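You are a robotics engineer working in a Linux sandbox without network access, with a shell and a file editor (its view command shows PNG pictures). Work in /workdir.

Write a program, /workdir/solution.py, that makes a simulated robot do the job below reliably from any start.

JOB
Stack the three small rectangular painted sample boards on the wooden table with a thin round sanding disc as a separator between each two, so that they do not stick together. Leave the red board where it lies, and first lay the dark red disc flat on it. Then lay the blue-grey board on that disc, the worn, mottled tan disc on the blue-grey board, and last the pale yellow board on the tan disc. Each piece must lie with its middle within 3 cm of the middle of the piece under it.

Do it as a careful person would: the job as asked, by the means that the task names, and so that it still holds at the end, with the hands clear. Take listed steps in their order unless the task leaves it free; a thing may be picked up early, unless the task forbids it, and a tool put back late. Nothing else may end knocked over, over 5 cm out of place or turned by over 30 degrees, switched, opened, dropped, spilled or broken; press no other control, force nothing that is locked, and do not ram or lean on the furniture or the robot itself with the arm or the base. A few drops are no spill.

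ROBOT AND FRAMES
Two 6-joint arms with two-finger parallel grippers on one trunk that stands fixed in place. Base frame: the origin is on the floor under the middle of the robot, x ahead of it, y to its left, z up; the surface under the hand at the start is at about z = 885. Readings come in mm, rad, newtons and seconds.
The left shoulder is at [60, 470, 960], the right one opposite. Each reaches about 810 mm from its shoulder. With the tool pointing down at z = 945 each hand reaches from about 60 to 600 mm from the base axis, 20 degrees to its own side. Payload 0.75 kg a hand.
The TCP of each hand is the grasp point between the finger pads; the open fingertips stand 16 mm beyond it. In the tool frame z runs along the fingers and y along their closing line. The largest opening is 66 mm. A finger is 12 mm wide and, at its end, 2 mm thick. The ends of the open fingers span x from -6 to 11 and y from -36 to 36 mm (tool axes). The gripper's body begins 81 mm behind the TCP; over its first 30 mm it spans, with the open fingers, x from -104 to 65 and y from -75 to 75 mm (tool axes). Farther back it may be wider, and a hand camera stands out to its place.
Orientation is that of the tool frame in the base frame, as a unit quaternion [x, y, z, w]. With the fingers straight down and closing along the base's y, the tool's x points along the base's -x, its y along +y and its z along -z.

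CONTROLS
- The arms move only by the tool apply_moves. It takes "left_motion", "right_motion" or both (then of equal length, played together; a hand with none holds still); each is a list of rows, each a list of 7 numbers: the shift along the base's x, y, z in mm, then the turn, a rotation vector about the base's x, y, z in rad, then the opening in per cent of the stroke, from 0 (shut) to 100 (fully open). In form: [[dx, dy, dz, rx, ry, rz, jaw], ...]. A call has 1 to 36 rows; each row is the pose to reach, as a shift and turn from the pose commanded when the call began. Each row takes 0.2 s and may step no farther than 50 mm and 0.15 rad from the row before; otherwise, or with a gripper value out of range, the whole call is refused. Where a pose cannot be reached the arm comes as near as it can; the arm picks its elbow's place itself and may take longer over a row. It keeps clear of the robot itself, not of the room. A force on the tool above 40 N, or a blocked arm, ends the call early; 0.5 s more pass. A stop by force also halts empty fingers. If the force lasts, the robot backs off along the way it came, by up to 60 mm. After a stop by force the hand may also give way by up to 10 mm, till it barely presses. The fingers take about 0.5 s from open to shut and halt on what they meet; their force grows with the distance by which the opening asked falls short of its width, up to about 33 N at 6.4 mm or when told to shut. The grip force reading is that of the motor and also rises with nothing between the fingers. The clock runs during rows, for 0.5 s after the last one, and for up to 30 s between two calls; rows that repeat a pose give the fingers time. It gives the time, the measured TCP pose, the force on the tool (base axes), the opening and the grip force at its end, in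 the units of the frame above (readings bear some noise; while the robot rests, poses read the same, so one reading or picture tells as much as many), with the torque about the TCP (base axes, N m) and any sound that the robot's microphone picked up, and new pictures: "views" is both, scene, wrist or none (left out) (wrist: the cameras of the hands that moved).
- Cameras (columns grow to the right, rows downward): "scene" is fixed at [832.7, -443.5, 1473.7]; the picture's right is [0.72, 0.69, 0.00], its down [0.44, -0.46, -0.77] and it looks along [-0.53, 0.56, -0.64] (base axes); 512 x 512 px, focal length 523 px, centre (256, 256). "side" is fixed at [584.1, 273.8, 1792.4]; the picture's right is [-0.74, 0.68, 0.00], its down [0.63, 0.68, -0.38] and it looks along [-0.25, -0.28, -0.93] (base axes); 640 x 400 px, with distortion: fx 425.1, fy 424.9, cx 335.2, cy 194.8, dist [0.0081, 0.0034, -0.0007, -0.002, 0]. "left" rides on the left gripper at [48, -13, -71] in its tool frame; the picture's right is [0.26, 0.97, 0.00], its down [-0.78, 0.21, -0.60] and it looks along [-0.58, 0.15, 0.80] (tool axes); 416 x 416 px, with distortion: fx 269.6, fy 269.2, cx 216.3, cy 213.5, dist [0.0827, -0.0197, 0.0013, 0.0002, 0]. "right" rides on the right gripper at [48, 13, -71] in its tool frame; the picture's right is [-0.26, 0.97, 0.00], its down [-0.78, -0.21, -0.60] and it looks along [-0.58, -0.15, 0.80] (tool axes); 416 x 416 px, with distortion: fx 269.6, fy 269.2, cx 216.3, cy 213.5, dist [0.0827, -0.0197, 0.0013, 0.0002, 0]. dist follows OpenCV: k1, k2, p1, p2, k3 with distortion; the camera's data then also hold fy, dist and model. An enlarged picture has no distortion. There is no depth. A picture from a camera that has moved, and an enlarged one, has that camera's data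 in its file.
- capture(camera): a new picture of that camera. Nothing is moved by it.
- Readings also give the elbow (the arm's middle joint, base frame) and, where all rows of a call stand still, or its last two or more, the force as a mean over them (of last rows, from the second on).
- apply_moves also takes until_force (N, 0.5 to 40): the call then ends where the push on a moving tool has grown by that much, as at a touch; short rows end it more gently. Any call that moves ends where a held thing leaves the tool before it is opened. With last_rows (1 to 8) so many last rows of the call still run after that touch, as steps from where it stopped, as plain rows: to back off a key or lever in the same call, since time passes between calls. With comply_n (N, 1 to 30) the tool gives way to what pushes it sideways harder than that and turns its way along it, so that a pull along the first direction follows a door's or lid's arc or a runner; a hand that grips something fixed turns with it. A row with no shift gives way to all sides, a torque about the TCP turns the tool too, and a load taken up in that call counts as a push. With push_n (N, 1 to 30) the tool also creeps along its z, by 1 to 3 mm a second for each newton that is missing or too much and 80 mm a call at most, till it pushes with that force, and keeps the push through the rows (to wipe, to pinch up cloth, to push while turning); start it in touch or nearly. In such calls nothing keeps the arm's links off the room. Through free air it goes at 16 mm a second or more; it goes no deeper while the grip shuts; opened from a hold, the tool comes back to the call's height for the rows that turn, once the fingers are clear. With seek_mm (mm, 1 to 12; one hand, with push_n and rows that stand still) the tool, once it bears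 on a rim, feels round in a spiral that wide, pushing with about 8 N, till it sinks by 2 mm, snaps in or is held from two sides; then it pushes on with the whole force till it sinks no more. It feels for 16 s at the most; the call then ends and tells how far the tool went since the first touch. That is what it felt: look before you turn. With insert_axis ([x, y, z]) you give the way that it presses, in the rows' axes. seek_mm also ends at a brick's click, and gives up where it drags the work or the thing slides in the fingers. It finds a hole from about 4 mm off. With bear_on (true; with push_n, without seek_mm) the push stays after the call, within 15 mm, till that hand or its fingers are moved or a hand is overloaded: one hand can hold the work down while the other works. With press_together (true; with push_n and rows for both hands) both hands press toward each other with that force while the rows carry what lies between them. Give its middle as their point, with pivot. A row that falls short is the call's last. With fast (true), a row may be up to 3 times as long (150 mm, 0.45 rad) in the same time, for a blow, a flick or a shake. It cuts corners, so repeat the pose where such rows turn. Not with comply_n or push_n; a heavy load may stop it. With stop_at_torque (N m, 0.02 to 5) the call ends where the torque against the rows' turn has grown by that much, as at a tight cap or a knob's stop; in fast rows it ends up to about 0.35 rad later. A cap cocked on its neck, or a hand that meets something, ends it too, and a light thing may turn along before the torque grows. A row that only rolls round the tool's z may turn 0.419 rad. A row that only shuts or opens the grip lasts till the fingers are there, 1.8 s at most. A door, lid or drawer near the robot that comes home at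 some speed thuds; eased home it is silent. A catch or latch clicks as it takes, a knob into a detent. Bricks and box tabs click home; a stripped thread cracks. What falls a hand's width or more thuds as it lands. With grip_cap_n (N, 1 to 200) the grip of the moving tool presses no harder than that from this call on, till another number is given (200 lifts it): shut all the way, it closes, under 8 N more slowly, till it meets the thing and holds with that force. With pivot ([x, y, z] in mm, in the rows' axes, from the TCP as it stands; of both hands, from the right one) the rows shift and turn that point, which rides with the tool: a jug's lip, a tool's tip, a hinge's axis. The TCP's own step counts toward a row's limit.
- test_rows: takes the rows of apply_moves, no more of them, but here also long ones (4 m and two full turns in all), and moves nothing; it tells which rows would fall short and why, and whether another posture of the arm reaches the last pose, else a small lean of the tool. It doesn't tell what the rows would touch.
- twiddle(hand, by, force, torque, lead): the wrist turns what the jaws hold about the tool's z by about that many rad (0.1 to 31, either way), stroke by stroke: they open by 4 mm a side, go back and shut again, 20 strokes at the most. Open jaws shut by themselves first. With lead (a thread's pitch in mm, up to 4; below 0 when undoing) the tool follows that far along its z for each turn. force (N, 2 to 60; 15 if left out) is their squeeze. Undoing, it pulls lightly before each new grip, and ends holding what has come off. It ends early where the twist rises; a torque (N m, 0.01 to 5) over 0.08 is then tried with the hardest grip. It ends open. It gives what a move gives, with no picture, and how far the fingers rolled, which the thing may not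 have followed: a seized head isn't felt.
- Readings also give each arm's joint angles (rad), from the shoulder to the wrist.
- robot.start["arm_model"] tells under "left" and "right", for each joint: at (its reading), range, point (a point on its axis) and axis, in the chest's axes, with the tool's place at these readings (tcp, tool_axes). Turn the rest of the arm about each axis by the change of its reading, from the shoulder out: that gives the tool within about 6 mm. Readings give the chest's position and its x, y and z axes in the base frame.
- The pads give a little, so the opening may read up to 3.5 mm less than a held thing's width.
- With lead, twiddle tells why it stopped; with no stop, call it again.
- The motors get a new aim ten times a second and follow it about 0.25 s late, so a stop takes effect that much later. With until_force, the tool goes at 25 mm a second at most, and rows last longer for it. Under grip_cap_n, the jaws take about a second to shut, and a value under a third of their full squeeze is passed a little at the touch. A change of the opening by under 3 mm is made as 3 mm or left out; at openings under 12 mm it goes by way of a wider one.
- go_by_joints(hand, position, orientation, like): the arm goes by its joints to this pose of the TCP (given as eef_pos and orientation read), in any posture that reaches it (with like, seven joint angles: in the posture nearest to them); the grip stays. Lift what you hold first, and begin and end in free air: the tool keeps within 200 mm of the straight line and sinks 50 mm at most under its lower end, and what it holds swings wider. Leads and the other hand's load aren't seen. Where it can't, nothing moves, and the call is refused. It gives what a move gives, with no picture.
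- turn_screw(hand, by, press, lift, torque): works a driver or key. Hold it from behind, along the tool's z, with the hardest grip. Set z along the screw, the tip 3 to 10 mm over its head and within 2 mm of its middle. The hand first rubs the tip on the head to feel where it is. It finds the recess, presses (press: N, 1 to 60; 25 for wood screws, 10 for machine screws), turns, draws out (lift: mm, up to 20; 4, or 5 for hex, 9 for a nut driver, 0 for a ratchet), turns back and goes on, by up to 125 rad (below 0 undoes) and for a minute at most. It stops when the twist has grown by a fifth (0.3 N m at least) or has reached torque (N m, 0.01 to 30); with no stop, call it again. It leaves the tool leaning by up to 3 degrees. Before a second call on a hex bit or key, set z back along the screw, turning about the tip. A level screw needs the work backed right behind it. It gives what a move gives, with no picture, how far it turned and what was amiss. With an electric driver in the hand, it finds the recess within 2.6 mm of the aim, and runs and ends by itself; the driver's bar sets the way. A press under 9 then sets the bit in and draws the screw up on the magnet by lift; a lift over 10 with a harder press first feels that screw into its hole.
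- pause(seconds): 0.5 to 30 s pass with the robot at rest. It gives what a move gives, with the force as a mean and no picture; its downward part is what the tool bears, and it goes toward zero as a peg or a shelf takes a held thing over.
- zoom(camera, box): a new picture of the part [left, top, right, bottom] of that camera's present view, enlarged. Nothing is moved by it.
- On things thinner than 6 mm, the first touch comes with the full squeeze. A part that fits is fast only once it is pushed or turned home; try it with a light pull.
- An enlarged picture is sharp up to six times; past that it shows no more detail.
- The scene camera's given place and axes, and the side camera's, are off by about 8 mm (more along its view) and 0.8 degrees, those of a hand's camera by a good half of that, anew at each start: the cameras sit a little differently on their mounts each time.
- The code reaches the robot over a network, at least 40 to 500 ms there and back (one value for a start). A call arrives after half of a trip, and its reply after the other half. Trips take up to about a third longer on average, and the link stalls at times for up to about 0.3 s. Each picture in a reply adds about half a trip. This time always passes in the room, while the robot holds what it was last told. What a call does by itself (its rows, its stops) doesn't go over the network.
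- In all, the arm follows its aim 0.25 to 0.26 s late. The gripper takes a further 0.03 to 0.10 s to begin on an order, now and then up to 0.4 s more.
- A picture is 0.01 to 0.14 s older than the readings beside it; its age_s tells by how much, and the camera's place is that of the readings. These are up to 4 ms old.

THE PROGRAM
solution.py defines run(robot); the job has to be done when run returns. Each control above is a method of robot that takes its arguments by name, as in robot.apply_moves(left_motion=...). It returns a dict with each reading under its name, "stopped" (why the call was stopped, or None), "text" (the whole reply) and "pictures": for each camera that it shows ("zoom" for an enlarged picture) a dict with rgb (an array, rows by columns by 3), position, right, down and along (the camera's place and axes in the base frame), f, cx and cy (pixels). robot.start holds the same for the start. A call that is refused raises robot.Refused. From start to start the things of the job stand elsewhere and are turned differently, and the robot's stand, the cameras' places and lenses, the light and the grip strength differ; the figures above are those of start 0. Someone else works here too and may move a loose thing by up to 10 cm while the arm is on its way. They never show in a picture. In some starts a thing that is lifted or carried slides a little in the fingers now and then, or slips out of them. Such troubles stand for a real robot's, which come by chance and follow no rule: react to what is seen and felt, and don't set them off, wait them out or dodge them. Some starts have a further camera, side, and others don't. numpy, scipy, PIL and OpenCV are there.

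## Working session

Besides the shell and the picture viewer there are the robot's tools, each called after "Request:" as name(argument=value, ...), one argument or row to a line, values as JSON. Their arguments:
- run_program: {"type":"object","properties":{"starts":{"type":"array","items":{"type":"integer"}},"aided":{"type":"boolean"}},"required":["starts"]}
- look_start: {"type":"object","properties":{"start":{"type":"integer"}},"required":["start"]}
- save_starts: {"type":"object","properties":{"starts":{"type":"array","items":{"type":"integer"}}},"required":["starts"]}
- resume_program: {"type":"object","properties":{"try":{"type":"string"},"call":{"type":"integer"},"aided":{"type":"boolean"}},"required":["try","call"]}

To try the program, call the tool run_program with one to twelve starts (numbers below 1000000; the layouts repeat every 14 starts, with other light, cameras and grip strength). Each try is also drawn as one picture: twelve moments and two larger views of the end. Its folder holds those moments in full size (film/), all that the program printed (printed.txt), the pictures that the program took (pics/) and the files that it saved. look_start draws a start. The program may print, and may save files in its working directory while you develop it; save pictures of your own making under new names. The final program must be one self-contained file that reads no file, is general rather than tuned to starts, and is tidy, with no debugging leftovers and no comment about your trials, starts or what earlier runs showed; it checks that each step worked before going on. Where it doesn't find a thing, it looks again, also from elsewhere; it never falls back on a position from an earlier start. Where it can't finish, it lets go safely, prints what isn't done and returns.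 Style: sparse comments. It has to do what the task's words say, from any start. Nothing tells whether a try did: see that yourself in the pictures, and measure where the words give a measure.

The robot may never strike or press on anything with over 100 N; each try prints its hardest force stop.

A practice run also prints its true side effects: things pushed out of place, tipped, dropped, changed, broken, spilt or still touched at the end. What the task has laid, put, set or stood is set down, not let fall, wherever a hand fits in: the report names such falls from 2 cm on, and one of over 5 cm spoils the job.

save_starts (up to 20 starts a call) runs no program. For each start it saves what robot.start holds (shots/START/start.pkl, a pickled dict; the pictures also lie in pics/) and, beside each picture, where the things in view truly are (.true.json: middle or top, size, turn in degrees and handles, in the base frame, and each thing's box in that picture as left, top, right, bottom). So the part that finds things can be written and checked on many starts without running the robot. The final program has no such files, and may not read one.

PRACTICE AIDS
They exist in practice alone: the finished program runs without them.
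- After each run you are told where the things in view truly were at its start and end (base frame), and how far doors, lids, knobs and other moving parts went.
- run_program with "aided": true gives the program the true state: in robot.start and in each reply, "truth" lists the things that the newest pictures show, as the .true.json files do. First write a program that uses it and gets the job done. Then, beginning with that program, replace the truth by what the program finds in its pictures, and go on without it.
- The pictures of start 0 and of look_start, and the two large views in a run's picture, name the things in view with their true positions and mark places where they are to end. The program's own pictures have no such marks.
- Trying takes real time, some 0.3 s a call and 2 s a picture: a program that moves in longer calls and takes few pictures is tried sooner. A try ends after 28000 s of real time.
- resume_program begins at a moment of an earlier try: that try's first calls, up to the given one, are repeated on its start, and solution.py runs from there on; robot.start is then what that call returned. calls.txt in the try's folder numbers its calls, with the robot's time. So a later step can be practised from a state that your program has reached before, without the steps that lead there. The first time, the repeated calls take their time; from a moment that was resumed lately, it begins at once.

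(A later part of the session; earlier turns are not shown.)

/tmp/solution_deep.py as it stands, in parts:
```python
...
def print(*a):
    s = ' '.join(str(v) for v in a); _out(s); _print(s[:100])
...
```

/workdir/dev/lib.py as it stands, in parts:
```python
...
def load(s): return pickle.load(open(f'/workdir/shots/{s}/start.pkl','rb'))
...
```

```bash
cd /workdir && cat src/c_job.py
```

```text
OVERHANG = 43.0
DEPTH = 33.0
SHORT = 8.0
GOOD, ALLOWED = 25.0, 29.0
CLEAR, PARTIAL = 0.62, 0.4
STRAY = 115.0
TRIES = 12
INWARD = flat(0)


def chord(piece, pose, direction):
    """From the middle to the rim along a direction."""
    if piece.round:
        return piece.length / 2
    d = np.abs(unit(pose.R.inv().apply(direction)[:2])) + 1e-6
    return min(piece.length / 2 / d[0], piece.width / 2 / d[1])


def extent(piece, pose, direction):
    return float(((outline(piece, pose)[0] - pose.p) @ direction).max())


def outside(piece, pose, points):
    """How far points lie outside a flat piece (below 0: inside), seen from above."""
    local = ((points - pose.p) @ pose.R.as_matrix())[..., :2]
    if piece.round:
        return np.linalg.norm(local, axis=-1) - piece.length / 2
    d = np.abs(local) - [piece.length / 2, piece.width / 2]
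    return np.linalg.norm(np.maximum(d, 0), axis=-1) + np.minimum(d.max(-1), 0)


def level(count):
    """The height of the top of so many pieces in the stack."""
    return TABLE + sum(piece.thick for piece in ORDER[:count])


def leave_tilt(piece):
    """A disc clings to a flat finger, and a board shoots off a steep one."""
    return np.radians(46 if piece.round else 38)


def find(view, piece, z, near=None, radius=None):
    """A piece's pose, or None. A partial match counts only near a known place and in the right colour."""
    for guess, score in candidates(view, piece, z, near, radius):
        if score < (CLEAR if near is None else PARTIAL):
            break
        scale = view.focal[0] / np.linalg.norm(guess.p - view.pos)
        pose, support = settle(view, piece, guess, (6, 6, 0, 0, 0, 0.08), max(5, 6 * scale))
        alike = on_face(view, view.unlike(piece), piece, pose) < 0.25
        log("   find", piece.name, float(score), support, float(alike.mean()))
        if score >= CLEAR or (support > 0.5 and alike.sum() > 0.25 * len(alike)):
            return pose
    return None


class Job:
    def __init__(self, robot):
        self.robot = robot
        self.hands = [Hand(robot, "left"), Hand(robot, "right")]
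        self.scene_shift = np.zeros(3)
        self.scene = None
        self.edge = None
        self.poses = {}
        self.strokes = dict.fromkeys(ORDER, 0)
        self.lifted = set()
        self.stacked = 1

    # Seeing

    def overview(self):
        self.scene = View(self.robot.capture(camera="scene")["pictures"]["scene"])
        self.scene.pos += self.scene_shift
        self.scene.find_wood()

    def close_up(self, *points, margin=115.0):
        scene = self.scene
        uv = scene.project(np.array(points))
        half = margin * scene.focal[0] / ((points[0] - scene.pos) @ scene.axes[2])
        size = min(np.ptp(uv, axis=0).max() + 2 * half, scene.size.min())
        corner = np.clip((uv.min(0) + uv.max(0) - size) / 2, 0, scene.size - size)
        box = [int(v) for v in (*corner, *(corner + size))]
        view = View(self.robot.zoom(camera="scene", box=box)["pictures"]["zoom"])
        view.pos += self.scene_shift
        view.wood = scene.wood
        return view

    def views(self):
        """The last overview, then a new one, the side camera and each hand's from above."""
        yield self.scene
        yield self.close_up(np.array([450.0, 50, TABLE]), margin=360)
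        if "side" in self.robot.start["pictures"]:
            view = View(self.robot.capture(camera="side")["pictures"]["side"])
            view.find_wood()
            yield view
        for hand in self.hands:
            yield hand.look_out()[0]

    def search(self, piece, z):
        for view in self.views():
            pose = find(view, piece, z)
            if pose is None and piece in self.poses:
                pose = find(view, piece, z, self.poses[piece].p, STRAY)
            if pose is not None:
                return pose
        return None

    def look(self, piece, near, radius):
        """Finds a piece close to a point."""
        pose = find(self.close_up(near, margin=85 + radius), piece, near[2], near, radius)
        if pose is not None and gap(pose.p, near) > radius - 5:
            # A match at the border of the search may be only part of the piece.
            pose = find(self.close_up(pose.p, margin=150), piece, near[2], pose.p, 65)
        return pose

    def calibrate(self):
        """Brings the fixed camera's idea of the table into line with the sizes and the hands."""
        starts = [(hand.view(self.robot.start["pictures"][hand.name]), hand.p) for hand in self.hands]
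        for hand in self.hands:
            hand.park()
        starts = [hand.look_out() if hand.wood is None else start for hand, start in zip(self.hands, starts)]
        self.overview()

        def in_sight():
            found = ((piece, find(self.scene, piece, TABLE + piece.thick)) for piece in ORDER)
            return [(piece, pose) for piece, pose in found if pose is not None]

        heights, shifts = [], []
        for piece, pose in in_sight():
            loose, support = settle(self.close_up(pose.p), piece, pose, (30, 30, 30, 0.06, 0.06, 0.08), 16)
            log("height", piece.name, pose.p[2] - loose.p[2], support)
            if support > 0.6:
                heights.append(pose.p[2] - loose.p[2])
        self.scene_shift = np.median(heights or [0]) * UP
        self.scene.pos += self.scene_shift
        things = in_sight()
        for view, pivot in starts:
            shown = [(piece, pose) for piece, pose in things if view.shows(view.project(pose.p), 30)]
            if shown:
                x, support = fit_widely(view, shown, [], pivot, (18, 18, 5, 0.04, 0.04, 0.04))
                log("start fit", x[:3], np.degrees(x[3:]), support)
                if sum(support) > 1.0:
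                    shifts.append(x[:3] * [1, 1, 0])
        if shifts:
            self.scene_shift += np.mean(shifts, axis=0)
        log("shift", self.scene_shift)

    def survey_edge(self):
        """Finds the table's front edge, first roughly and then in a close-up of each half."""
        self.overview()
        lines = (find_table_edge(view, np.array([305, 40, TABLE]), 115, 340, 0.5) for view in self.views())
        rough = next(filter(None, lines), None)
        if rough is None:
            raise Trouble("the table's front edge is not in sight")
        xs = []
        for y in (-140, 140):
            view = self.close_up(on_edge(rough, y - 140), on_edge(rough, y + 140), margin=15)
            xs.append(on_edge(find_table_edge(view, on_edge(rough, y), 18, 140, 0.25) or rough, y)[0])
        self.edge = (np.mean(xs), (xs[1] - xs[0]) / 280)
        log("edge", rough[0], 1000 * rough[1], self.edge[0], 1000 * self.edge[1])

    def inside_edge(self, point):
        return point[0] - on_edge(self.edge, point[1])[0]

    def room(self, piece, point):
        """From a point to the nearest of the other pieces."""
        return min(outside(other, pose, point) for other, pose in self.poses.items() if other != piece)

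    def overlap(self, piece, pose):
        """How far a piece reaches over the stack, seen from above."""
        points = np.vstack([outline(piece, pose)[0], pose.p])
        return -min(outside(other, self.poses[other], points).min() for other in ORDER[:self.stacked])

    def on_stack(self, piece):
        return piece in self.lifted and piece in self.poses and self.overlap(piece, self.poses[piece]) > 0

    def review(self):
        """Finds the loose pieces and the top of the stack, and counts what is stacked."""
        self.overview()
        for piece in ORDER[self.stacked:]:
            pose = self.search(piece, TABLE + piece.thick)
            if pose is not None:
                self.poses[piece] = pose
            else:
                self.poses.pop(piece, None)
        top, piece = ORDER[self.stacked - 1:self.stacked + 1]
        if self.on_stack(piece):
            pose = find(self.scene, top, level(self.stacked), self.poses[top].p, STRAY)
            log("covered top", poses={top: pose})
            if pose is not None and gap(pose.p, self.poses[piece].p) > 45 and gap(pose.p, self.poses[top].p) > 25:
                self.move_top(self.trace_under(self.close_up(pose.p), top, piece, pose, 0.6) or self.poses[top])
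        else:
            pose = self.search(top, level(self.stacked))
            if pose is None:
                raise Trouble(f"the {top.name} is not in sight")
            self.poses.setdefault(top, pose)
            self.move_top(pose)
        if ORDER[self.stacked] in self.poses:
            self.inspect(ORDER[self.stacked])
        log("review", poses=self.poses)

    def trace_under(self, view, lower, upper, pose, needed=0.35):
        """Finds a partly covered piece, close to a pose, by the rest of its rim."""
        best, most = None, 0
        for shift in [0 * UP] + [20 * flat(a) for a in np.radians(np.arange(0, 360, 60))]:
            guess = pose._replace(p=pose.p + shift)
            for reaches in ((24, 16, 10), (10, 5, 3)):
                rim = outline(lower, guess)
                bare = outside(upper, self.poses[upper], rim[0]) > 0
                if bare.mean() < 0.15:
                    break
                contour = tuple(v[bare] for v in rim) + (view.unlike(lower),)
                x, (support,) = fit(view, [contour], guess.p, (8, 8, 0, 0, 0, 0), reaches)
                guess = moved(guess, x, guess.p)
            else:
                seen = support * bare.mean() - 0.002 * gap(guess.p, pose.p)
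                if support > needed and seen > most:
                    best, most = guess, seen
        log("under", most, best and best.p - pose.p, poses={lower: best})
        return best

    def inspect(self, piece):
        """Takes a close look at the next piece, and counts it if it lies well on the stack."""
        top, seen = ORDER[self.stacked - 1], self.poses[piece]
        if not self.on_stack(piece):
            self.poses[piece] = self.look(piece, seen.p, 20) or seen
            return
        view = self.close_up(seen.p, self.poses[top].p)
        if top.round:
            # A board can take the disc under it along.
            self.poses[top] = self.trace_under(view, top, piece, self.poses[top]) or self.poses[top]
        pose = find(view, piece, level(self.stacked + 1), seen.p, 40)
        log("laid", pose and pose.p - self.poses[top].p, poses={piece: pose})
        off = np.inf if pose is None else gap(pose.p, self.poses[top].p)
        if off > 38:
            pose = settle(view, piece, seen, (12, 12, 8, 0.12, 0.12, 0.08), 16)[0]
            log("off", pose.p - self.poses[top].p, self.overlap(piece, pose), poses={piece: pose})
        leans = pose.R.apply(UP)[2] < np.cos(0.04)
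        if self.overlap(piece, pose) < (2 if leans else 25):
            self.lifted.discard(piece)
            return
        self.poses[piece] = pose
        if off < GOOD or (off < ALLOWED and self.plan_shove(piece) is None):
            self.stacked += 1

    def move_top(self, pose):
        """Takes in the top piece's place. The stack went along, unless the piece under it was left behind."""
        *lower, top = ORDER[:self.stacked]
        shift = pose.p - self.poses[top].p
        self.poses[top] = pose
        if lower and np.linalg.norm(shift) > 15:
            under = self.poses[lower[-1]]
            under = self.trace_under(self.close_up(under.p), lower[-1], top, under)
            log("left behind", shift, poses={lower[-1]: under})
            if under is not None and gap(under.p, pose.p) > ALLOWED:
                self.stacked -= 1
                return
        for piece in lower:
            self.poses[piece] = self.poses[piece]._replace(p=self.poses[piece].p + shift)

    # Sliding

    def pick_heading(self, piece, pose):
        normal = -np.arctan(self.edge[1])
        if piece.round:
            return normal
        x = pose.R.apply([1, 0, 0])
        skew = (np.arctan2(x[1], x[0]) - normal + np.pi / 4) % (np.pi / 2) - np.pi / 4
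        return normal + np.clip(skew, -0.25, 0.25)

    def rest_inside(self, piece, pose):
        """How far inside the edge the middle stays when the piece overhangs."""
        return max(20.0, chord(piece, pose, flat(self.pick_heading(piece, pose))) - OVERHANG)

    def slide_route(self, hand, piece):
        """The points by which a piece slides past the others to the edge, and the cost of that way."""
        pose = self.poses[piece]
        rim = outline(piece, pose)[0][::2] - pose.p
        others = [(other, where) for other, where in self.poses.items() if other != piece]

        def cost(route):
            path = polyline(np.array([pose.p] + route), 12.0)[0]
            length = np.cumsum(np.linalg.norm(np.diff(path, axis=0, prepend=[pose.p]), axis=1))
            squeeze = 0.0
            for other, where in others:
                now = outside(other, where, pose.p + rim).min()
                room = outside(other, where, path[:, None] + rim).min(axis=1)
                squeeze += np.maximum(np.minimum(20, now + 0.2 * length - 2) - room, 0).sum()
            y = hand.side * route[-1][1]
            return length[-1] + 0.35 * abs(y - 190) + 0.6 * max(0, y - 210) + 12 * squeeze, squeeze

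        inside = self.rest_inside(piece, pose)
        goals = [on_edge(self.edge, y) + [inside, 0, piece.thick]
                 for y in hand.side * np.r_[np.clip(hand.side * pose.p[1], 0, 255), 0:256:15]]
        routes = [[goal] for goal in goals]
        best = min(routes, key=cost)
        if cost(best)[1] > 3:
            vias = [pose.p + r * flat(a) for r in (45, 90, 150) for a in np.arange(0, 6.28, np.pi / 6)]
            routes += [[via, goal] for via in vias for goal in goals[::2]
                       if self.inside_edge(via) > 40 and -260 < via[1] < 360]
            best = min(routes, key=cost)
        return best, cost(best)[0]

    def at_edge(self, hand, piece, slack=9):
        pose = self.poses[piece]
        return self.inside_edge(pose.p) < self.rest_inside(piece, pose) + slack and -45 < hand.side * pose.p[1] < 270 + slack

    def align(self, hand, piece):
        """Corrects the hand's pose by its views of a piece and the table's edge, till a far and a near one agree."""
        pose, far, R, fitted = self.poses[piece], hand.p, hand.R, False
        line = edge_line(self.edge, pose.p[1] - 220, pose.p[1] + 220)
        for closer in (0, 30, 10, 30):
            if closer:
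                hand.go(far + R.apply(closer * UP), R, step=14)
            view = hand.view()
            clear = (outside(piece, pose, line[0]) > 6) & view.shows(view.project(line[0]), -40)
            edge = [tuple(v[clear] for v in line) + (view.not_table(),)] if clear.sum() > 5 else []
            x, support = fit_widely(view, [(piece, pose)], edge, hand.p, (10, 10, 10, 0.05, 0.05, 0.05))
            agrees, fitted = fitted and np.linalg.norm(x[:3]) < 8, support[0] > 0.5
            if fitted:
                hand.correct(x)
            log("wrist", hand.error.p, np.degrees(hand.error.R.as_rotvec()), support, "x", x[:3])
< truncated lines 324-362 >
...bow in (1.05, 0.7):
            for spot, way in plans:
                R = hand.press_frame([spot] + [point + spot - pose.p for point in way], elbow)
                if R is not None:
                    return spot, R, way
        return None

    def slide(self, hand, piece):
        """One stroke toward the front edge. If the fingertips slip on the face, later ones go behind the rim."""
        pose, plan = self.poses[piece], self.plan_stroke(hand, piece)
        if plan is None:
            raise Trouble(f"the {hand.name} hand cannot reach the {piece.name}")
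        spot, R, way = plan
        log("stroke", spot - pose.p, way)
        self.touch_down(hand, piece, spot, R)
        self.strokes[piece] += 1
        hold = (pose.p - hand.p) * [1, 1, 0]
        spare = np.clip(self.inside_edge(pose.p) - self.inside_edge(way[-1]), 0, 20)
        for point in way[:-1] + [way[-1] + spare * INWARD]:
            hand.drag(point - hold)
        expected = np.array([*(hand.p + hold)[:2], pose.p[2]])
        expected += 0.08 * (pose.p - expected)
        now = self.look(piece, expected, 40) or find(hand.view(), piece, expected[2], expected, 40)
        log("dragged", expected, poses={piece: now})
        if now is None:
            raise Trouble(f"the {piece.name} did not follow the fingertips")
        # However much the piece seems to lag, its middle must stay on the table.
        need = self.inside_edge(now.p) - self.inside_edge(way[-1])
        rest = -np.clip(need + 2, 0, spare + 16) * INWARD
        hand.drag(hand.p + rest)
        hand.let_up()
        hand.forget_error()
        self.poses[piece] = now._replace(p=now.p + 0.9 * rest)

    def shoves(self, piece):
        """Pushes that mend a piece resting askew on the stack, as (cost, point on the rim, direction, length).

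        It goes home if it is well on the top piece, and otherwise off to the side.
        """
        pose, top = self.poses[piece], self.poses[ORDER[self.stacked - 1]]
        x, off = pose.R.apply([1, 0, 0]), gap(pose.p, top.p)
        for turn in np.arange(0, 360, 15 if piece.round else 90):
            way = flat(np.arctan2(x[1], x[0]) + np.radians(turn))
            rim = np.array([*pose.p[:2], TABLE]) - chord(piece, pose, way) * way
            pushes = []
            for length in np.arange(-8, 160, 2.0):
                finger, end = rim + (length - 6) * way, pose._replace(p=pose.p + length * way)
                if self.room(piece, finger) < 8 or self.inside_edge(finger) < 8:
                    break
                if gap(end.p, top.p) + 5 < off < 85:
                    pushes.append((max(8, gap(end.p, top.p)) + 0.05 * length + 300 * (off > 60), rim, way, length))
                elif self.overlap(piece, end) < -10 and way @ (pose.p - top.p) > -15 and self.inside_edge(end.p) > 25:
                    pushes.append((100 + length, rim, way, length))
            if pushes:
                yield min(pushes, key=lambda push: push[0])

    def plan_shove(self, piece):
        for _, rim, way, length in sorted(self.shoves(piece), key=lambda push: push[0]):
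            start, end = rim - 14 * way, rim + (length - 5) * way
            for elbow in (1.05, 0.7):
                for hand in self.hands:
                    R = hand.press_frame([start, end], elbow, across=way)
                    if R is not None:
                        return hand, R, start, end
        return None

    def shove(self, hand, piece, R, start, end):
        """Pushes a piece by its rim with the fingers' upright side: pressing on it would drag the stack."""
        log("shove", hand.name, start, end, np.degrees(np.arctan2(*R.apply(UP)[1::-1])))
        self.touch_down(hand, piece, start, R)
        hand.skim(end - R.apply(FINGERTIP))

    # Picking and laying

    def pick(self, hand, piece):
        """Lifts the overhang on the lower finger, pivoting on the far end, and shuts the jaws."""
        pose = self.poses[piece]
        heading = self.pick_heading(piece, pose)
        ahead = flat(heading)

        def near_end(pose):
            return pose.p - chord(piece, pose, ahead) * ahead - piece.thick * UP

        p, R, _ = hand.on_lower_finger(near_end(pose) - 84 * ahead + 54 * UP, DEPTH, GRIP_TILT, heading, 100)
        p = p + R.apply([32, 0, 0])
        hand.follow([(p + 30 * UP, R, 100), (p, R, 100)])
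        pose = self.look(piece, pose.p, 30)
        log("at edge", pose and self.inside_edge(pose.p), poses={piece: pose})
        if pose is None:
            raise Trouble(f"the {piece.name} is not at the edge")
        self.poses[piece] = pose
        if not self.at_edge(hand, piece, 13):
            raise Trouble(f"the {piece.name} does not overhang enough")
        near = near_end(pose)
        depth = min(DEPTH, (-self.inside_edge(near) - 9) / np.cos(GRIP_TILT))
        self.align(hand, piece)

        def under(forward, height, jaw=100):
            return hand.on_lower_finger(near + forward * ahead + height * UP, depth, GRIP_TILT, heading, jaw)

        behind = under(-depth - 20, -4)
        hand.go(*behind, step=14, within=3)
        hand.way_out = [behind]
        hand.go(*under(0, -11), step=8, within=2)
        hand.way_out.insert(0, under(0, -11))
        self.lifted.add(piece)
        span = chord(piece, pose, ahead) + extent(piece, pose, ahead)
        height = span * np.sin(GRIP_TILT) + 5 - (STROKE - piece.thick) / 2 * np.cos(GRIP_TILT)
        hand.follow([under(2, 10), under(span - np.sqrt(span ** 2 - height ** 2) + 2, height)], 7.0)
        log("lifted", truth=piece)
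        hand.set_jaw(85, 70, 55, 40, 25, 0, 0)
        hand.way_out = []
        log("shut", hand.width, hand.squeeze, hand.empty, "depth", depth, truth=piece)
        if not hand.holds():
            raise Trouble(f"the jaws missed the {piece.name}")
        tipped = Rot.from_rotvec(GRIP_TILT * np.cross(UP, ahead)) * pose.R
        middle = [3.6, hand.side * piece.thick / 2, TIP - depth + chord(piece, pose, ahead)]
        hand.grip = Pose(np.array(middle), R.inv() * tipped)

    def see_held(self, hand, piece, view, slid=False):
        """Corrects the hand's pose and its grip by the piece that it holds."""
        guess = hand.held
        x, support = fit_widely(view, [(piece, guess)], [], guess.p, (12, 12, 12, 0.06, 0.06, 0.08))
        pose = moved(guess, x, guess.p)
        log("held", x[:3], np.degrees(x[3:]), support, hand.width, hand.squeeze, poses={piece: pose})
        if not hand.holds():
            raise Trouble(f"the {piece.name} has slipped out")
        if support[0] < 0.45:
            raise Trouble(f"the {piece.name} is not seen in the hand")
        normal = pose.R.apply(UP)
        lean = Rot.from_rotvec(np.cross(guess.R.apply(UP), normal))
        miss = pose.p - hand.p - (lean * hand.R).apply(hand.grip.p)
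        if slid or np.linalg.norm(np.cross(miss, normal)) > 11:
            miss = normal * (miss @ normal)
        hand.error = Pose(hand.error.p + miss, lean * hand.error.R)
        hand.grip = Pose(hand.R.inv().apply(pose.p - hand.p), hand.R.inv() * pose.R)

    def floor(self, points):
        """The height of the table or the stack under each point."""
        heights = np.full(len(points), TABLE)
        for piece in ORDER[:self.stacked]:
            heights[outside(piece, self.poses[piece], points) < 0] = self.poses[piece].p[2]
        return heights

    def above(self, hand, piece, target, heading, height=None):
        """The hand's pose that holds the piece a little short of the target.

        Its far end is so high above the target, or else it just touches what is under it.
        """
        R = grip_frame(hand.side, GRIP_TILT, heading)
        middle = target - SHORT * flat(heading)
        rim = outline(piece, Pose(np.zeros(3), R * hand.grip.R))[0]
        face = middle + np.vstack([k * rim for k in np.linspace(1, 0.5, 16)])
        rise = ((self.floor(face) if height is None else target[2] + height) - face[:, 2]).max()
        return middle + rise * UP + R.apply([0, hand.side * piece.thick, 0] - hand.grip.p), R

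    def lay_heading(self, hand, piece, target):
        """The straightest heading in which the hand can lay a piece there, or None."""
        for elbow in (1.05, 0.6):
            for heading in -hand.side * np.radians([0, 12, 24, 36, 48]):
                poses = (hand.on_lower_finger(target - 62 * flat(heading) + height * UP, DEPTH, tilt, heading, 90)
                         for height, tilt in ((70, GRIP_TILT), (28, leave_tilt(piece))))
                if all(hand.reaches(p, R, elbow) for p, R, _ in poses):
                    return heading
        return None

    def carry(self, hand, piece):
        """Brings the piece over the stack, looking at both on the way. Gives the heading."""
        top = ORDER[self.stacked - 1]
        hand.follow([(hand.p + 12 * UP + 6 * INWARD, hand.R, 0), (hand.p + 14 * UP + 25 * INWARD, hand.R, 0)], 10.0)
        self.see_held(hand, piece, self.close_up(hand.held.p), slid=True)
        for short in (85, 120, 150):
            target = self.poses[top].p
            heading = self.lay_heading(hand, piece, target)
            if heading is None:
                raise Trouble(f"the {hand.name} hand cannot reach the stack")
            p, R = self.above(hand, piece, target - short * flat(heading), heading, 18)
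            hand.follow([(hand.p + max(0, p[2] - hand.p[2]) * UP, hand.R, 0), (p, R, 0)], 18.0)
            pose = self.look(top, target, 20) or self.look(top, target, STRAY)
            log("target", poses={top: pose})
            if pose is not None:
                self.move_top(pose)
                if piece != ORDER[self.stacked]:
                    raise Trouble(f"the {top.name} has come off the stack")
                if gap(pose.p, target) < 15:
                    break
        else:
            raise Trouble(f"the {top.name} is not seen where it lay")
        hand.go(*self.above(hand, piece, pose.p, heading, 14), step=14, within=4)
        self.see_held(hand, piece, self.close_up(hand.held.p))
        return heading

    def aim(self):
        """The middle of the top piece, drawn a little toward that of the lowest so that errors do not add up."""
        top = self.poses[ORDER[self.stacked - 1]].p
        return top + np.clip(0.4 * (self.poses[RED_BOARD].p - top), -6, 6) * [1, 1, 0]

    def lay(self, hand, piece, target, heading):
        """Sets the far end down, opens, and lowers the near end on the lower finger."""
        ahead = flat(heading)
        p, R = self.above(hand, piece, target, heading)
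        hand.go(p + 6 * UP, R, step=6, within=2.5)
        log("over", target, truth=piece)
        hand.go(p - 1.5 * UP, R, step=4)
        log("down", np.degrees(heading), hand.p - p, truth=piece)
        half = chord(piece, hand.grip, UP)
        depth = float(np.clip(TIP - hand.grip.p[2] + half, 8, 45))
        hand.set_jaw(22, 34, 46, 58, 70, 80, 90)
        log("opened", "depth", depth, truth=piece)
        hand.grip = None
        end = target - (half + 2) * ahead + (10 + depth * np.sin(leave_tilt(piece))) * UP
        p, R, _ = hand.on_lower_finger(end, depth, leave_tilt(piece), heading, 90)
        hand.way_out = [(p - (depth + 25) * ahead + 12 * UP, R, 90)]
        log("lower by", p - hand.p)
        hand.follow([(p, R, 90)], 5.0, 0.04)
        log("low", hand.p - p, truth=piece)
        hand.follow([(p - (depth + 14) * ahead, R, 90)], 4.0)
        log("back", hand.p - p, truth=piece)
        hand.follow([(p - (depth + 26) * ahead + 14 * UP, R, 90), (p - (depth + 33) * ahead + 60 * UP, R, 90)], 14.0)
        hand.way_out = []

    def put_aside(self, hand, piece):
        """Lays what the hand holds on the nearest clear patch of the table."""
        here = hand.held.p
        spots = [np.array([self.edge[0] + x, hand.side * y, TABLE])
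                 for x in range(70, 200, 20) for y in range(0, 300, 20)]
        spot = min(spots, key=lambda spot: gap(spot, here) + 20 * max(0, 85 - self.room(piece, spot)))
        heading = self.lay_heading(hand, piece, spot) or 0.0
        hand.go(*self.above(hand, piece, spot, heading, level(self.stacked) - TABLE + 14), step=14)
        self.lay(hand, piece, spot, heading)

    def stack(self, hand, piece):
        if not self.at_edge(hand, piece):
            self.slide(hand, piece)
        if self.at_edge(hand, piece):
            self.pick(hand, piece)
            heading = self.carry(hand, piece)
            self.lay(hand, piece, self.aim(), heading)

    def get_clear(self, hand, piece):
        """Puts down what the hand still holds and takes it out of the way."""
        for _ in range(3):
            try:
                if hand.grip is not None and hand.holds():
                    self.put_aside(hand, piece)
                hand.withdraw()
                return
            except Trouble as trouble:
                print(f"While getting clear: {trouble}.")
        raise Trouble(f"the {hand.name} hand cannot get clear")

    def choose_hand(self, piece):
        """The hand with the easier way, of those that reach the piece and the stack."""
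        def rank(hand):
            ready = self.at_edge(hand, piece)
            return (not ready and self.plan_stroke(hand, piece) is None,
                    self.lay_heading(hand, piece, self.aim()) is None,
                    not ready, self.slide_route(hand, piece)[1])

        return min(self.hands, key=rank)

    def attempt(self, piece):
        plan = self.plan_shove(piece) if self.on_stack(piece) else [self.choose_hand(piece)]
        if plan is None:
            raise Trouble(f"the {piece.name} lies askew on the stack and cannot be pushed into place")
        hand, *push = plan
        try:
            if push:
                self.shove(hand, piece, *push)
            else:
                self.stack(hand, piece)
        except Trouble as trouble:
            print(f"While at the {piece.name}: {trouble}.")
        self.get_clear(hand, piece)

    def work(self):
        self.calibrate()
        self.survey_edge()
        self.review()
        tries = dict.fromkeys(ORDER, 0)
        while self.stacked < len(ORDER):
            piece = ORDER[self.stacked]
            if piece not in self.poses:
                raise Trouble(f"the {piece.name} is not in sight")
            if tries[piece] == TRIES:
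                raise Trouble(f"the {piece.name} could not be laid in {TRIES} tries")
            tries[piece] += 1
            self.attempt(piece)
            self.review()


def run(robot):
    job = Job(robot)
    try:
        job.work()
    except Trouble as trouble:
        print(f"Stopped: {trouble}. Not stacked: {', '.join(piece.name for piece in ORDER[job.stacked:])}.")
        return
    for lower, upper in zip(ORDER, ORDER[1:]):
        off = gap(job.poses[lower].p, job.poses[upper].p)
        print(f"The {upper.name} lies {off:.0f} mm from the middle of the {lower.name}"
              + (": too far." if off > 30 else "."))
```

```bash
cd /workdir && sed -n 320,366p src/c_job.py; cat dev/dbg.py; cat dev/probe_lay.sh; cat dev/score.py; cat dev/show.sh; cat dev/t_cand.py; cat dev/t_false.py
```

```text
            agrees, fitted = fitted and np.linalg.norm(x[:3]) < 8, support[0] > 0.5
            if fitted:
                hand.correct(x)
            log("wrist", hand.error.p, np.degrees(hand.error.R.as_rotvec()), support, "x", x[:3])
            if fitted and agrees:
                return
        raise Trouble(f"the {hand.name} camera does not show the {piece.name} clearly")

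    def touch_down(self, hand, piece, spot, R):
        """Presses the shut fingertips on a spot on or beside the piece, if that still lies where it did."""
        pose = self.poses[piece]
        tcp = spot - R.apply(FINGERTIP)
        over = tcp + (pose.p[2] - spot[2]) * UP
        near_rim = outside(piece, pose, spot) > -25
        watch = pose.p - R.apply([-15, 0, 120]) if near_rim else over + 50 * UP
        hand.follow([(watch + 20 * UP, R, 100), (watch, R, 100)])
        now, slack = self.look(piece, pose.p, 25), 10
        if now is None:
            now, slack = find(hand.view(), piece, pose.p[2], pose.p, 25), 22
            log("   wrist look", poses={piece: now})
        log("hover", hand.p - tcp, poses={piece: now})
        if now is None or gap(now.p, pose.p) > slack:
            raise Trouble(f"the {piece.name} has moved")
        if near_rim:
            self.align(hand, piece)
        hand.shut_empty()
        hand.go(over + 22 * UP, R, within=2.5 if near_rim else 4)
        hand.press(tcp[2])

    def plan_stroke(self, hand, piece):
        """The spot to press on, the hand's frame, and the way that the piece goes in one stroke, or None."""
        pose = self.poses[piece]
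        route = self.slide_route(hand, piece)[0]
        back = unit(pose.p - route[0])
        plans = [(pose.p + max(14, 30 - self.inside_edge(pose.p)) * INWARD, route)]
        if self.inside_edge(pose.p) > 130:
            short_way = [pose.p - min(75, gap(pose.p, route[0])) * back]
            plans.append((pose.p - (chord(piece, pose, back) - 28) * back, short_way))
        if self.strokes[piece] >= (1 if piece.round else 3):
            behind = pose.p + (chord(piece, pose, back) + 9) * back - piece.thick * UP
            if self.room(piece, behind) > 12:
                plans.insert(0, (behind, route[:1]))
        for elbow in (1.05, 0.7):
            for spot, way in plans:
                R = hand.press_frame([spot] + [point + spot - pose.p for point in way], elbow)
                if R is not None:
                    return spot, R, way


# ---- development tail
_R = {}
_NAMES = dict(zip(ORDER, ['brick', 'new', 'slate', 'used', 'straw']))
np.set_printoptions(precision=1, suppress=True, linewidth=220)
def _true(piece):
    for t in _R.get('truth') or []:
        if t['name'].startswith(_NAMES[piece]): return t
def _box(piece):
    v = _R['job'].scene; c = np.array(_true(piece)['centre']); h = [h for h in _R['job'].hands if h.p[2] < 1020]
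    c = h[0].p + [35, 0, -20] if h else c
    uv = v.project(c); half = 120 * v.focal[0] / np.linalg.norm(c - v.pos)
    k = np.clip(uv - half, 0, v.size - 2 * half)
    return [int(x) for x in (*k, *(k + 2 * half))]
_init = Job.__init__
def _job_init(self, robot):
    _init(self, robot); _R['job'] = self
Job.__init__ = _job_init
def _fmt(a):
    if isinstance(a, float): return f'{a:.2f}'
    if isinstance(a, (list, tuple)): return '(' + ' '.join(_fmt(v) for v in a) + ')'
    return str(a)
_DEEP = False
def _out(s):
    with open('log.txt', 'a') as f: f.write(s + '\n')
_print = print
def print(*a):
    s = ' '.join(str(v) for v in a); _out(s); _print(s[:100])
def log(*a, poses=None, truth=None):
    out = f"[{_R['n']} {_R.get('clock', 0):.0f}s] " + ' '.join(_fmt(v) for v in a)
    if truth is not None and _R.get("aided") and _DEEP and a[0] not in ("lifted", "shut"):
        _R['robot'].zoom(camera='scene', box=_box(truth)); t = _true(truth)
        u = _true(ORDER[ORDER.index(truth) - 1])
        out += f" TRUE {t and (t['centre'], t['yaw'], t['tilt'])} UNDER {u and (u['centre'], u['yaw'], u['tilt'])}"
    for piece, pose in (poses or {}).items():
        t = _true(piece)
        if pose is None: out += f' {_NAMES[piece]}=None'; continue
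        c = pose.p - pose.R.apply([0, 0, piece.thick / 2]); tilt = np.degrees(np.arccos(min(1, pose.R.apply(UP)[2])))
        out += f" {_NAMES[piece]}={c}" + (f" tilt {tilt:.0f}" if tilt > .5 else '') + (f" err{c - t['centre']} y{t['yaw']:.0f} t{t['tilt']}" if t else '')
    _out(out)
class _Spy:
    def __init__(s, r): s._r = r; s.start = r.start; s.Refused = r.Refused
    def __getattr__(s, k):
        f = getattr(s._r, k)
        def g(**kw):
            _R['n'] += 1
            o = f(**kw)
            if o.get('truth') is not None: _R['truth'] = o['truth']
            if 'clock' in o: _R['clock'] = o['clock']
            if o.get('stopped'): _out('STOPPED ' + o['stopped'])
            for line in o['text'].split('\n'):
                if 'reach' in line or 'sound' in line or 'thud' in line: print('NOTE', _R['n'], line)
            return o
        return g
_run = run
def run(robot):
    _R.update(n=0, robot=_Spy(robot), aided='truth' in robot.start, truth=robot.start.get('truth'))
    _run(_R['robot'])
#!/bin/bash
# probe_lay.sh start upper lower heading depth t0 t1 clear
cd /workdir
cat src/a_vision.py src/b_arm.py dev/probe_lay.py > solution.py
python3 - <<P >> solution.py
import pickle
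S=pickle.load(open('/workdir/shots/0/start.pkl','rb'))
print("FIXED =",repr({k:S[k] for k in ('arm_model','chest position','chest axes')}).replace('array','np.array'))
P
echo "NAMES=('$2','$3'); HEADING=$4; DEPTH_=$5; T0=$6; T1=$7; CLEAR_=$8" >> solution.py
import sys,re,glob,numpy as np
for d in sorted(glob.glob(f'/workdir/runs/{sys.argv[1]}_*')):
    L=open(d+'/log.txt').read() if glob.glob(d+'/log.txt') else ''
    laid=re.findall(r'laid (\[.*?\]|None)',L)
    print(d.split('/')[-1], ' '.join(re.sub(r'\s+',' ',x) for x in laid), 'strokes',L.count(' stroke '),'edge',re.findall(r'at edge (\d+)',L))
#!/bin/bash
# show.sh run-prefix pattern
for d in /workdir/runs/$1*; do echo "== $d"; f=$d/log.txt; [ -f $f ] || f=$d/printed.txt; grep -E "$2" $f | grep -v '   find' | cut -c1-${W:-190}; done
import sys
SRC=sys.argv[1]; CAMS=sys.argv[2].split(',') if len(sys.argv)>2 else ['scene']
exec(open('/workdir/dev/t_tone2.py').read().split("def one"+"(s)")[0].replace('/workdir/src/','/workdir/'+SRC+'/'))
def one(s):
    S=load(s); P=layout(s); res={}
    for cam in CAMS:
        if cam not in S['pictures']: continue
        v=View(S['pictures'][cam]); v.find_wood(); out=[]
        for piece in ORDER:
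            err=np.nan; good=[np.nan]*3; bad=[0,0,0]
            for rank,(guess,score) in enumerate(candidates(v,piece,TABLE+piece.thick)):
                scale = v.focal[0] / np.linalg.norm(guess.p - v.pos)
                pose, support = settle(v, piece, guess, (6, 6, 0, 0, 0, 0.08), max(5, 6 * scale))
                if gap(pose.p,P[piece].p)<65:
                    if np.isnan(good[0]): good=[score,support,rank]; err=gap(pose.p,P[piece].p)
                elif score>bad[0]: bad=[score,support,0]
            out.append(good+bad+[err])
        res[cam]=np.array(out,float)
    return res
with Pool(2) as p: R=p.map(one,STARTS)
pickle.dump((STARTS,R),open(f'/workdir/dev/cand_{SRC}.pkl','wb'))
for cam in CAMS:
    ss=[s for s,r in zip(STARTS,R) if cam in r]; A=np.array([r[cam] for r in R if cam in r]); print('==',cam,len(A))
    for k,piece in enumerate(ORDER):
        a=A[:,k]; print(piece.name,'missing',np.isnan(a[:,0]).sum(),'rank>0',(a[:,2]>0).sum(),'score',np.nanpercentile(a[:,0],[0,2,10,50]),'support',np.nanpercentile(a[:,1],[0,2,10,50]),'| false score',np.percentile(a[:,3],[50,90,100]),'sup',np.percentile(a[:,4],[50,90,100]))
        print('     worst',[(ss[i],*np.round(a[i,:2],2).tolist()) for i in np.argsort(np.nan_to_num(a[:,0]))[:3]],' false',[(ss[i],*np.round(a[i,3:5],2).tolist()) for i in np.argsort(-a[:,3]-a[:,4])[:3]])
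        print('     err',np.nanpercentile(a[:,6],[50,90,100]),[ss[i] for i in np.argsort(-np.nan_to_num(a[:,6]))[:4]])
import sys
exec(open('/workdir/dev/t_tone2.py').read().split("def one"+"(s)")[0].replace("for _ in range(3):\n        k = np","XX"))
src=open('/workdir/src/a_vision.py').read(); exec(src[src.index("def candidates"):src.index("def find_table_edge")].replace("range(3)","range(7)"))
def one(s):
    S=load(s); P=layout(s); out=[]
    for ci,cam in enumerate(('scene','side','left','right')):
        if cam not in S['pictures'] or (ci and s%3): continue
        v=View(S['pictures'][cam])
        if not v.find_wood(): continue
        for k,piece in enumerate(ORDER):
            u=v.unlike(piece); first=True
            for guess,score in candidates(v,piece,TABLE+piece.thick):
                if score<.35: break
                scale = v.focal[0] / np.linalg.norm(guess.p - v.pos)
                pose, support = settle(v, piece, guess, (6, 6, 0, 0, 0, 0.08), max(5, 6 * scale))
                pts=outline(piece,pose)[0]; uv=v.project(np.vstack([pose.p+q*(pts-pose.p) for q in (.3,.5,.7)]))
                f=sample(u,uv)[v.shows(uv)]
                if not len(f): continue
                near=min(range(5),key=lambda j:gap(P[ORDER[j]].p,pose.p)); d=gap(P[ORDER[near]].p,pose.p)
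                kind=(0 if first else 3) if near==k and d<65 else 1 if d<50 else 2
                if kind==0: first=False
                out.append([s,ci,k,kind,score,support,*np.percentile(f,[25,50])])
    return out
with Pool(2) as p: A=np.array(sum(p.map(one,STARTS),[]))
np.save('/workdir/dev/false.npy',A)
```

```bash
cd /workdir && python3 - <<'P'
import numpy as np
np.set_printoptions(precision=2,suppress=True,linewidth=200)
A=np.load('dev/false.npy')
for k in (1,3):
  for ci in range(4):
    for kind in (0,1,2,3):
        a=A[(A[:,2]==k)&(A[:,1]==ci)&(A[:,3]==kind)]
        if len(a): print('piece',k,'cam',ci,'kind',kind,len(a),'score',np.percentile(a[:,4],[0,5,50,100]),'support',np.percentile(a[:,5],[0,5,50,100]),'u25',np.percentile(a[:,6],[0,50,95,100]))
P
cat dev/t_tone2.py | head -40; ls runs | grep 501369
```

```text
piece 1 cam 0 kind 0 134 score [0.8  0.91 0.96 0.98] support [0.49 0.63 1.   1.  ] u25 [0.   0.02 0.06 0.15]
piece 1 cam 1 kind 0 44 score [0.44 0.62 0.87 0.97] support [0.6  0.65 0.88 1.  ] u25 [0.   0.01 0.05 0.1 ]
piece 1 cam 1 kind 1 1 score [0.37 0.37 0.37 0.37] support [0.46 0.46 0.46 0.46] u25 [0.13 0.13 0.13 0.13]
piece 1 cam 2 kind 0 45 score [0.61 0.71 0.91 0.97] support [0.36 0.41 0.65 1.  ] u25 [0.01 0.03 0.08 0.09]
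piece 1 cam 2 kind 1 2 score [0.46 0.47 0.5  0.54] support [0.17 0.18 0.19 0.21] u25 [0.06 0.08 0.11 0.11]
piece 1 cam 2 kind 2 1 score [0.38 0.38 0.38 0.38] support [0.14 0.14 0.14 0.14] u25 [0.07 0.07 0.07 0.07]
piece 3 cam 0 kind 0 134 score [0.7  0.9  0.94 0.97] support [0.62 0.74 0.93 1.  ] u25 [0.01 0.04 0.11 0.38]
piece 3 cam 0 kind 2 9 score [0.35 0.36 0.41 0.49] support [0.26 0.26 0.38 0.47] u25 [0.14 0.2  0.28 0.31]
piece 3 cam 1 kind 0 45 score [0.53 0.56 0.93 0.97] support [0.48 0.63 0.93 0.99] u25 [0.01 0.02 0.14 0.18]
piece 3 cam 1 kind 2 9 score [0.35 0.35 0.37 0.47] support [0.17 0.18 0.28 0.46] u25 [0.1  0.14 0.25 0.28]
piece 3 cam 2 kind 2 4 score [0.35 0.35 0.36 0.37] support [0.12 0.14 0.25 0.3 ] u25 [0.24 0.4  0.55 0.56]
piece 3 cam 3 kind 0 46 score [0.7  0.74 0.89 0.93] support [0.3  0.35 0.58 1.  ] u25 [0.05 0.09 0.16 0.16]
piece 3 cam 3 kind 2 4 score [0.35 0.35 0.36 0.37] support [0.16 0.18 0.34 0.36] u25 [0.29 0.58 0.63 0.63]
import sys,re,os; sys.path.insert(0,'/workdir/dev')
from lib import *
from multiprocessing import Pool
cv2.setNumThreads(1)
exec(open('/workdir/src/a_vision.py').read()+open('/workdir/src/b_arm.py').read()+open('/workdir/src/c_job.py').read())
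def log(*a,**k): pass
np.set_printoptions(precision=2,suppress=True,linewidth=200)
N=['brick','new','slate','used','straw']
def layout(s):
    T=list(truth(s%14).values())
    P={}
    for piece,n in zip(ORDER,N):
        t=[t for t in T if t['name'].startswith(n)][0]; P[piece]=Pose(np.array([*t['centre'][:2],TABLE+piece.thick]),Rot.from_rotvec(np.radians(t['yaw']+90)*UP))
    return P
STARTS=sorted(int(s) for s in os.listdir('/workdir/shots'))
def one(s):
    S=load(s); P=layout(s); res={}
    for cam in ('scene','side','left','right'):
        if cam not in S['pictures']: continue
        v=View(S['pictures'][cam]); v.find_wood(); out=[]
        for piece in ORDER:
            pts=outline(piece,P[piece])[0]; uv=v.project(np.vstack([P[piece].p+k*(pts-P[piece].p) for k in (.15,.3,.45)]))
            t=sample(v.tone,uv); ok=v.shows(uv)&(t[:,2]>v.wood[2]-.8)
            out.append([*(np.median(t[ok],axis=0)-v.wood),ok.mean()] if ok.mean()>.8 else [np.nan]*4)
        res[cam]=(v.wood,np.array(out))
    return res
if __name__=='__main__':
    with Pool(2) as p: R=p.map(one,STARTS)
    pickle.dump((STARTS,R),open('/workdir/dev/tone2.pkl','wb'))
    for cam in ('scene','side','left','right'):
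        ss=[s for s,r in zip(STARTS,R) if cam in r]; A=np.array([r[cam][1] for r in R if cam in r]); W=np.array([r[cam][0] for r in R if cam in r]); print('=====',cam,len(A),W.mean(0),W.std(0))
        for k,piece in enumerate(ORDER):
            far=np.linalg.norm((A[:,k,:3]-piece.tone)*piece.weight,axis=1); ok=np.isfinite(far)
            if not ok.any(): continue
            print(piece.name,ok.sum(),'median',np.nanmedian(A[:,k,:3],0),'far pct',np.nanpercentile(far,[50,90,97,100]))
            if cam=='scene':
                for i in np.argsort(-np.nan_to_num(far))[:5]: print('      ',ss[i],A[i,k,:3],W[i])
034_start501369
041_start501369
054_start501369
```

```bash
cd /workdir && grep -vE 'press|drag ' runs/054_start501369/log.txt | tail -60 | cut -c1-220; ls runs/054_start501369 runs/054_start501369/pics | head -80
```

```text
[287 386s] wrist [6.7 3.8 3. ] [-1.5 -2.3  4.3] (0.94 0.46) x [-7.1 -3.2 -2.8]
[289 389s] wrist [7.3 3.9 2.7] [-1.5 -2.3  4.5] (0.91 0.43) x [-0.6 -0.1  0.2]
[300 401s] dragged [ 337.5 -160.9  887. ] used=None
While at the tan disc: the tan disc did not follow the fingertips.
[302 406s]    find tan disc 0.59 0.99 0.00
[303 406s]    find tan disc 0.54 0.99 0.00
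[304 406s]    find tan disc 0.96 0.82 1.00
[304 406s]    find pale yellow board 0.92 0.88 0.94
[304 406s]    find blue-grey board 0.86 0.89 0.94
[305 406s]    find tan disc 0.55 0.93 0.00
[305 406s] review new=[497.9  48.1 892. ] slate=[498.1  47.  896. ] used=[ 337.7 -160.3  886. ] straw=[ 594.5 -175.   888. ] brick=[485.8  44.2 888. ]
[305 406s] stroke [71.2 16.1 -2. ] ([ 317.1 -165.   887. ])
[307 411s]    find tan disc 0.56 0.97 0.00
[308 411s]    find tan disc 0.83 0.45 1.00
[308 411s]    wrist look used=[ 327.  -164.9  886. ]
[308 411s] hover [-114.4  -35.1   98.3] used=[ 327.  -164.9  886. ]
[309 411s] wrist [6.4 4.2 3. ] [-1.8 -2.4  4. ] (0.94 0.41) x [-6.8 -3.6 -2.8]
[311 414s] wrist [6.8 3.9 2.5] [-1.6 -2.2  4.4] (0.92 0.39) x [-0.5  0.3  0.5]
[321 425s] dragged [ 337.2 -160.8  887. ] used=None
While at the tan disc: the tan disc did not follow the fingertips.
[323 430s]    find tan disc 0.59 1.00 0.00
[324 430s]    find tan disc 0.54 0.99 0.00
[325 430s]    find tan disc 0.96 0.78 1.00
[325 430s]    find pale yellow board 0.92 0.88 0.94
[325 430s]    find blue-grey board 0.86 0.89 0.94
[326 430s]    find tan disc 0.55 0.93 0.00
[326 430s] review new=[497.9  48.1 892. ] slate=[498.1  47.  896. ] used=[ 337.7 -160.3  886. ] straw=[ 594.5 -175.   888. ] brick=[485.8  44.2 888. ]
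[326 430s] stroke [71.2 16.3 -2. ] ([ 317.1 -165.   887. ])
[328 435s]    find tan disc 0.55 0.97 0.00
[329 435s]    find tan disc 0.83 0.43 0.98
[329 435s]    wrist look used=[ 326.9 -165.4  886. ]
[329 435s] hover [-115.1  -36.1   99.6] used=[ 326.9 -165.4  886. ]
[330 435s] wrist [6.7 4.2 2.8] [-1.6 -2.4  4.1] (0.94 0.41) x [-7.1 -3.6 -2.7]
[332 438s] wrist [6.9 4.3 2.6] [-1.7 -2.2  4.5] (0.92 0.39) x [-0.2 -0.1  0.2]
[343 450s] dragged [ 337.4 -160.9  887. ] used=None
While at the tan disc: the tan disc did not follow the fingertips.
[345 454s]    find tan disc 0.58 0.99 0.00
[346 454s]    find tan disc 0.54 0.99 0.00
[347 454s]    find tan disc 0.96 0.81 1.00
[347 454s]    find pale yellow board 0.92 0.88 0.94
[347 454s]    find blue-grey board 0.86 0.89 0.94
[348 454s]    find tan disc 0.55 0.93 0.00
[348 454s] review new=[497.8  48.1 892. ] slate=[498.1  47.  896. ] used=[ 337.7 -160.2  886. ] straw=[ 594.5 -175.   888. ] brick=[485.8  44.2 888. ]
[348 454s] stroke [71.1 16.4 -2. ] ([ 317.1 -165.   887. ])
[350 460s]    find tan disc 0.55 0.98 0.00
[351 460s]    find tan disc 0.83 0.46 1.00
[351 460s]    wrist look used=[ 326.8 -165.2  886. ]
[351 460s] hover [-116.   -36.    99.2] used=[ 326.8 -165.2  886. ]
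[352 460s] wrist [6.7 3.9 2.6] [-1.6 -2.4  4.2] (0.93 0.44) x [-7.  -3.3 -2.4]
[354 463s] wrist [6.6 4.3 2.3] [-1.5 -2.3  4.5] (0.92 0.39) x [ 0.  -0.4  0.3]
[365 475s] dragged [ 337.4 -160.9  887. ] used=None
While at the tan disc: the tan disc did not follow the fingertips.
[367 480s]    find tan disc 0.59 0.99 0.00
[368 480s]    find tan disc 0.54 0.98 0.00
[369 480s]    find tan disc 0.96 0.80 1.00
[369 480s]    find pale yellow board 0.92 0.88 0.94
[369 480s]    find blue-grey board 0.86 0.89 0.94
[370 480s]    find tan disc 0.55 0.91 0.00
[370 480s] review new=[497.8  48.1 892. ] slate=[498.1  47.  896. ] used=[ 337.7 -160.3  886. ] straw=[ 594.5 -175.   888. ] brick=[485.8  44.2 888. ]
Stopped: the tan disc could not be laid in 12 tries. Not stacked: tan disc, pale yellow board.
runs/054_start501369:
calls.txt
film
film.png
log.txt
pics
printed.txt
solution.py

runs/054_start501369/pics:
000_left.json
000_left.png
000_right.json
000_right.png
000_scene.json
000_scene.png
000_side.json
000_side.png
005_scene.json
005_scene.png
006_zoom.json
006_zoom.png
007_zoom.json
007_zoom.png
008_zoom.json
008_zoom.png
009_zoom.json
009_zoom.png
010_zoom.json
010_zoom.png
011_scene.json
011_scene.png
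012_zoom.json
012_zoom.png
013_zoom.json
013_zoom.png
014_scene.json
014_scene.png
015_zoom.json
015_zoom.png
018_zoom.json
018_zoom.png
031_zoom.json
031_zoom.png
036_zoom.json
036_zoom.png
037_left.json
037_left.png
040_left.json
040_left.png
047_zoom.json
047_zoom.png
050_zoom.json
050_zoom.png
052_zoom.json
052_zoom.png
063_scene.json
063_scene.png
064_zoom.json
064_zoom.png
067_zoom.json
067_zoom.png
085_zoom.json
085_zoom.png
090_scene.json
090_scene.png
091_zoom.json
091_zoom.png
093_zoom.json
093_zoom.png
103_zoom.json
103_zoom.png
108_zoom.json
108_zoom.png
109_left.json
109_left.png
111_left.json
111_left.png
118_zoom.json
118_zoom.png
```

```bash
cd /workdir && python3 - <<'P'
from PIL import Image
d='runs/054_start501369/pics/'
import glob
fs=[d+'011_scene.png']+sorted(glob.glob(d+'36[5-9]_*.png')+glob.glob(d+'370_*.png'))
print(fs)
ims=[Image.open(f).convert('RGB').resize((512,512)) for f in fs[:6]]
o=Image.new('RGB',(512*3,512*2))
for i,m in enumerate(ims): o.paste(m,(512*(i%3),512*(i//3)))
o.save('view/a.png')
P
```

```text
['runs/054_start501369/pics/011_scene.png', 'runs/054_start501369/pics/365_right.png', 'runs/054_start501369/pics/367_right.png']
```

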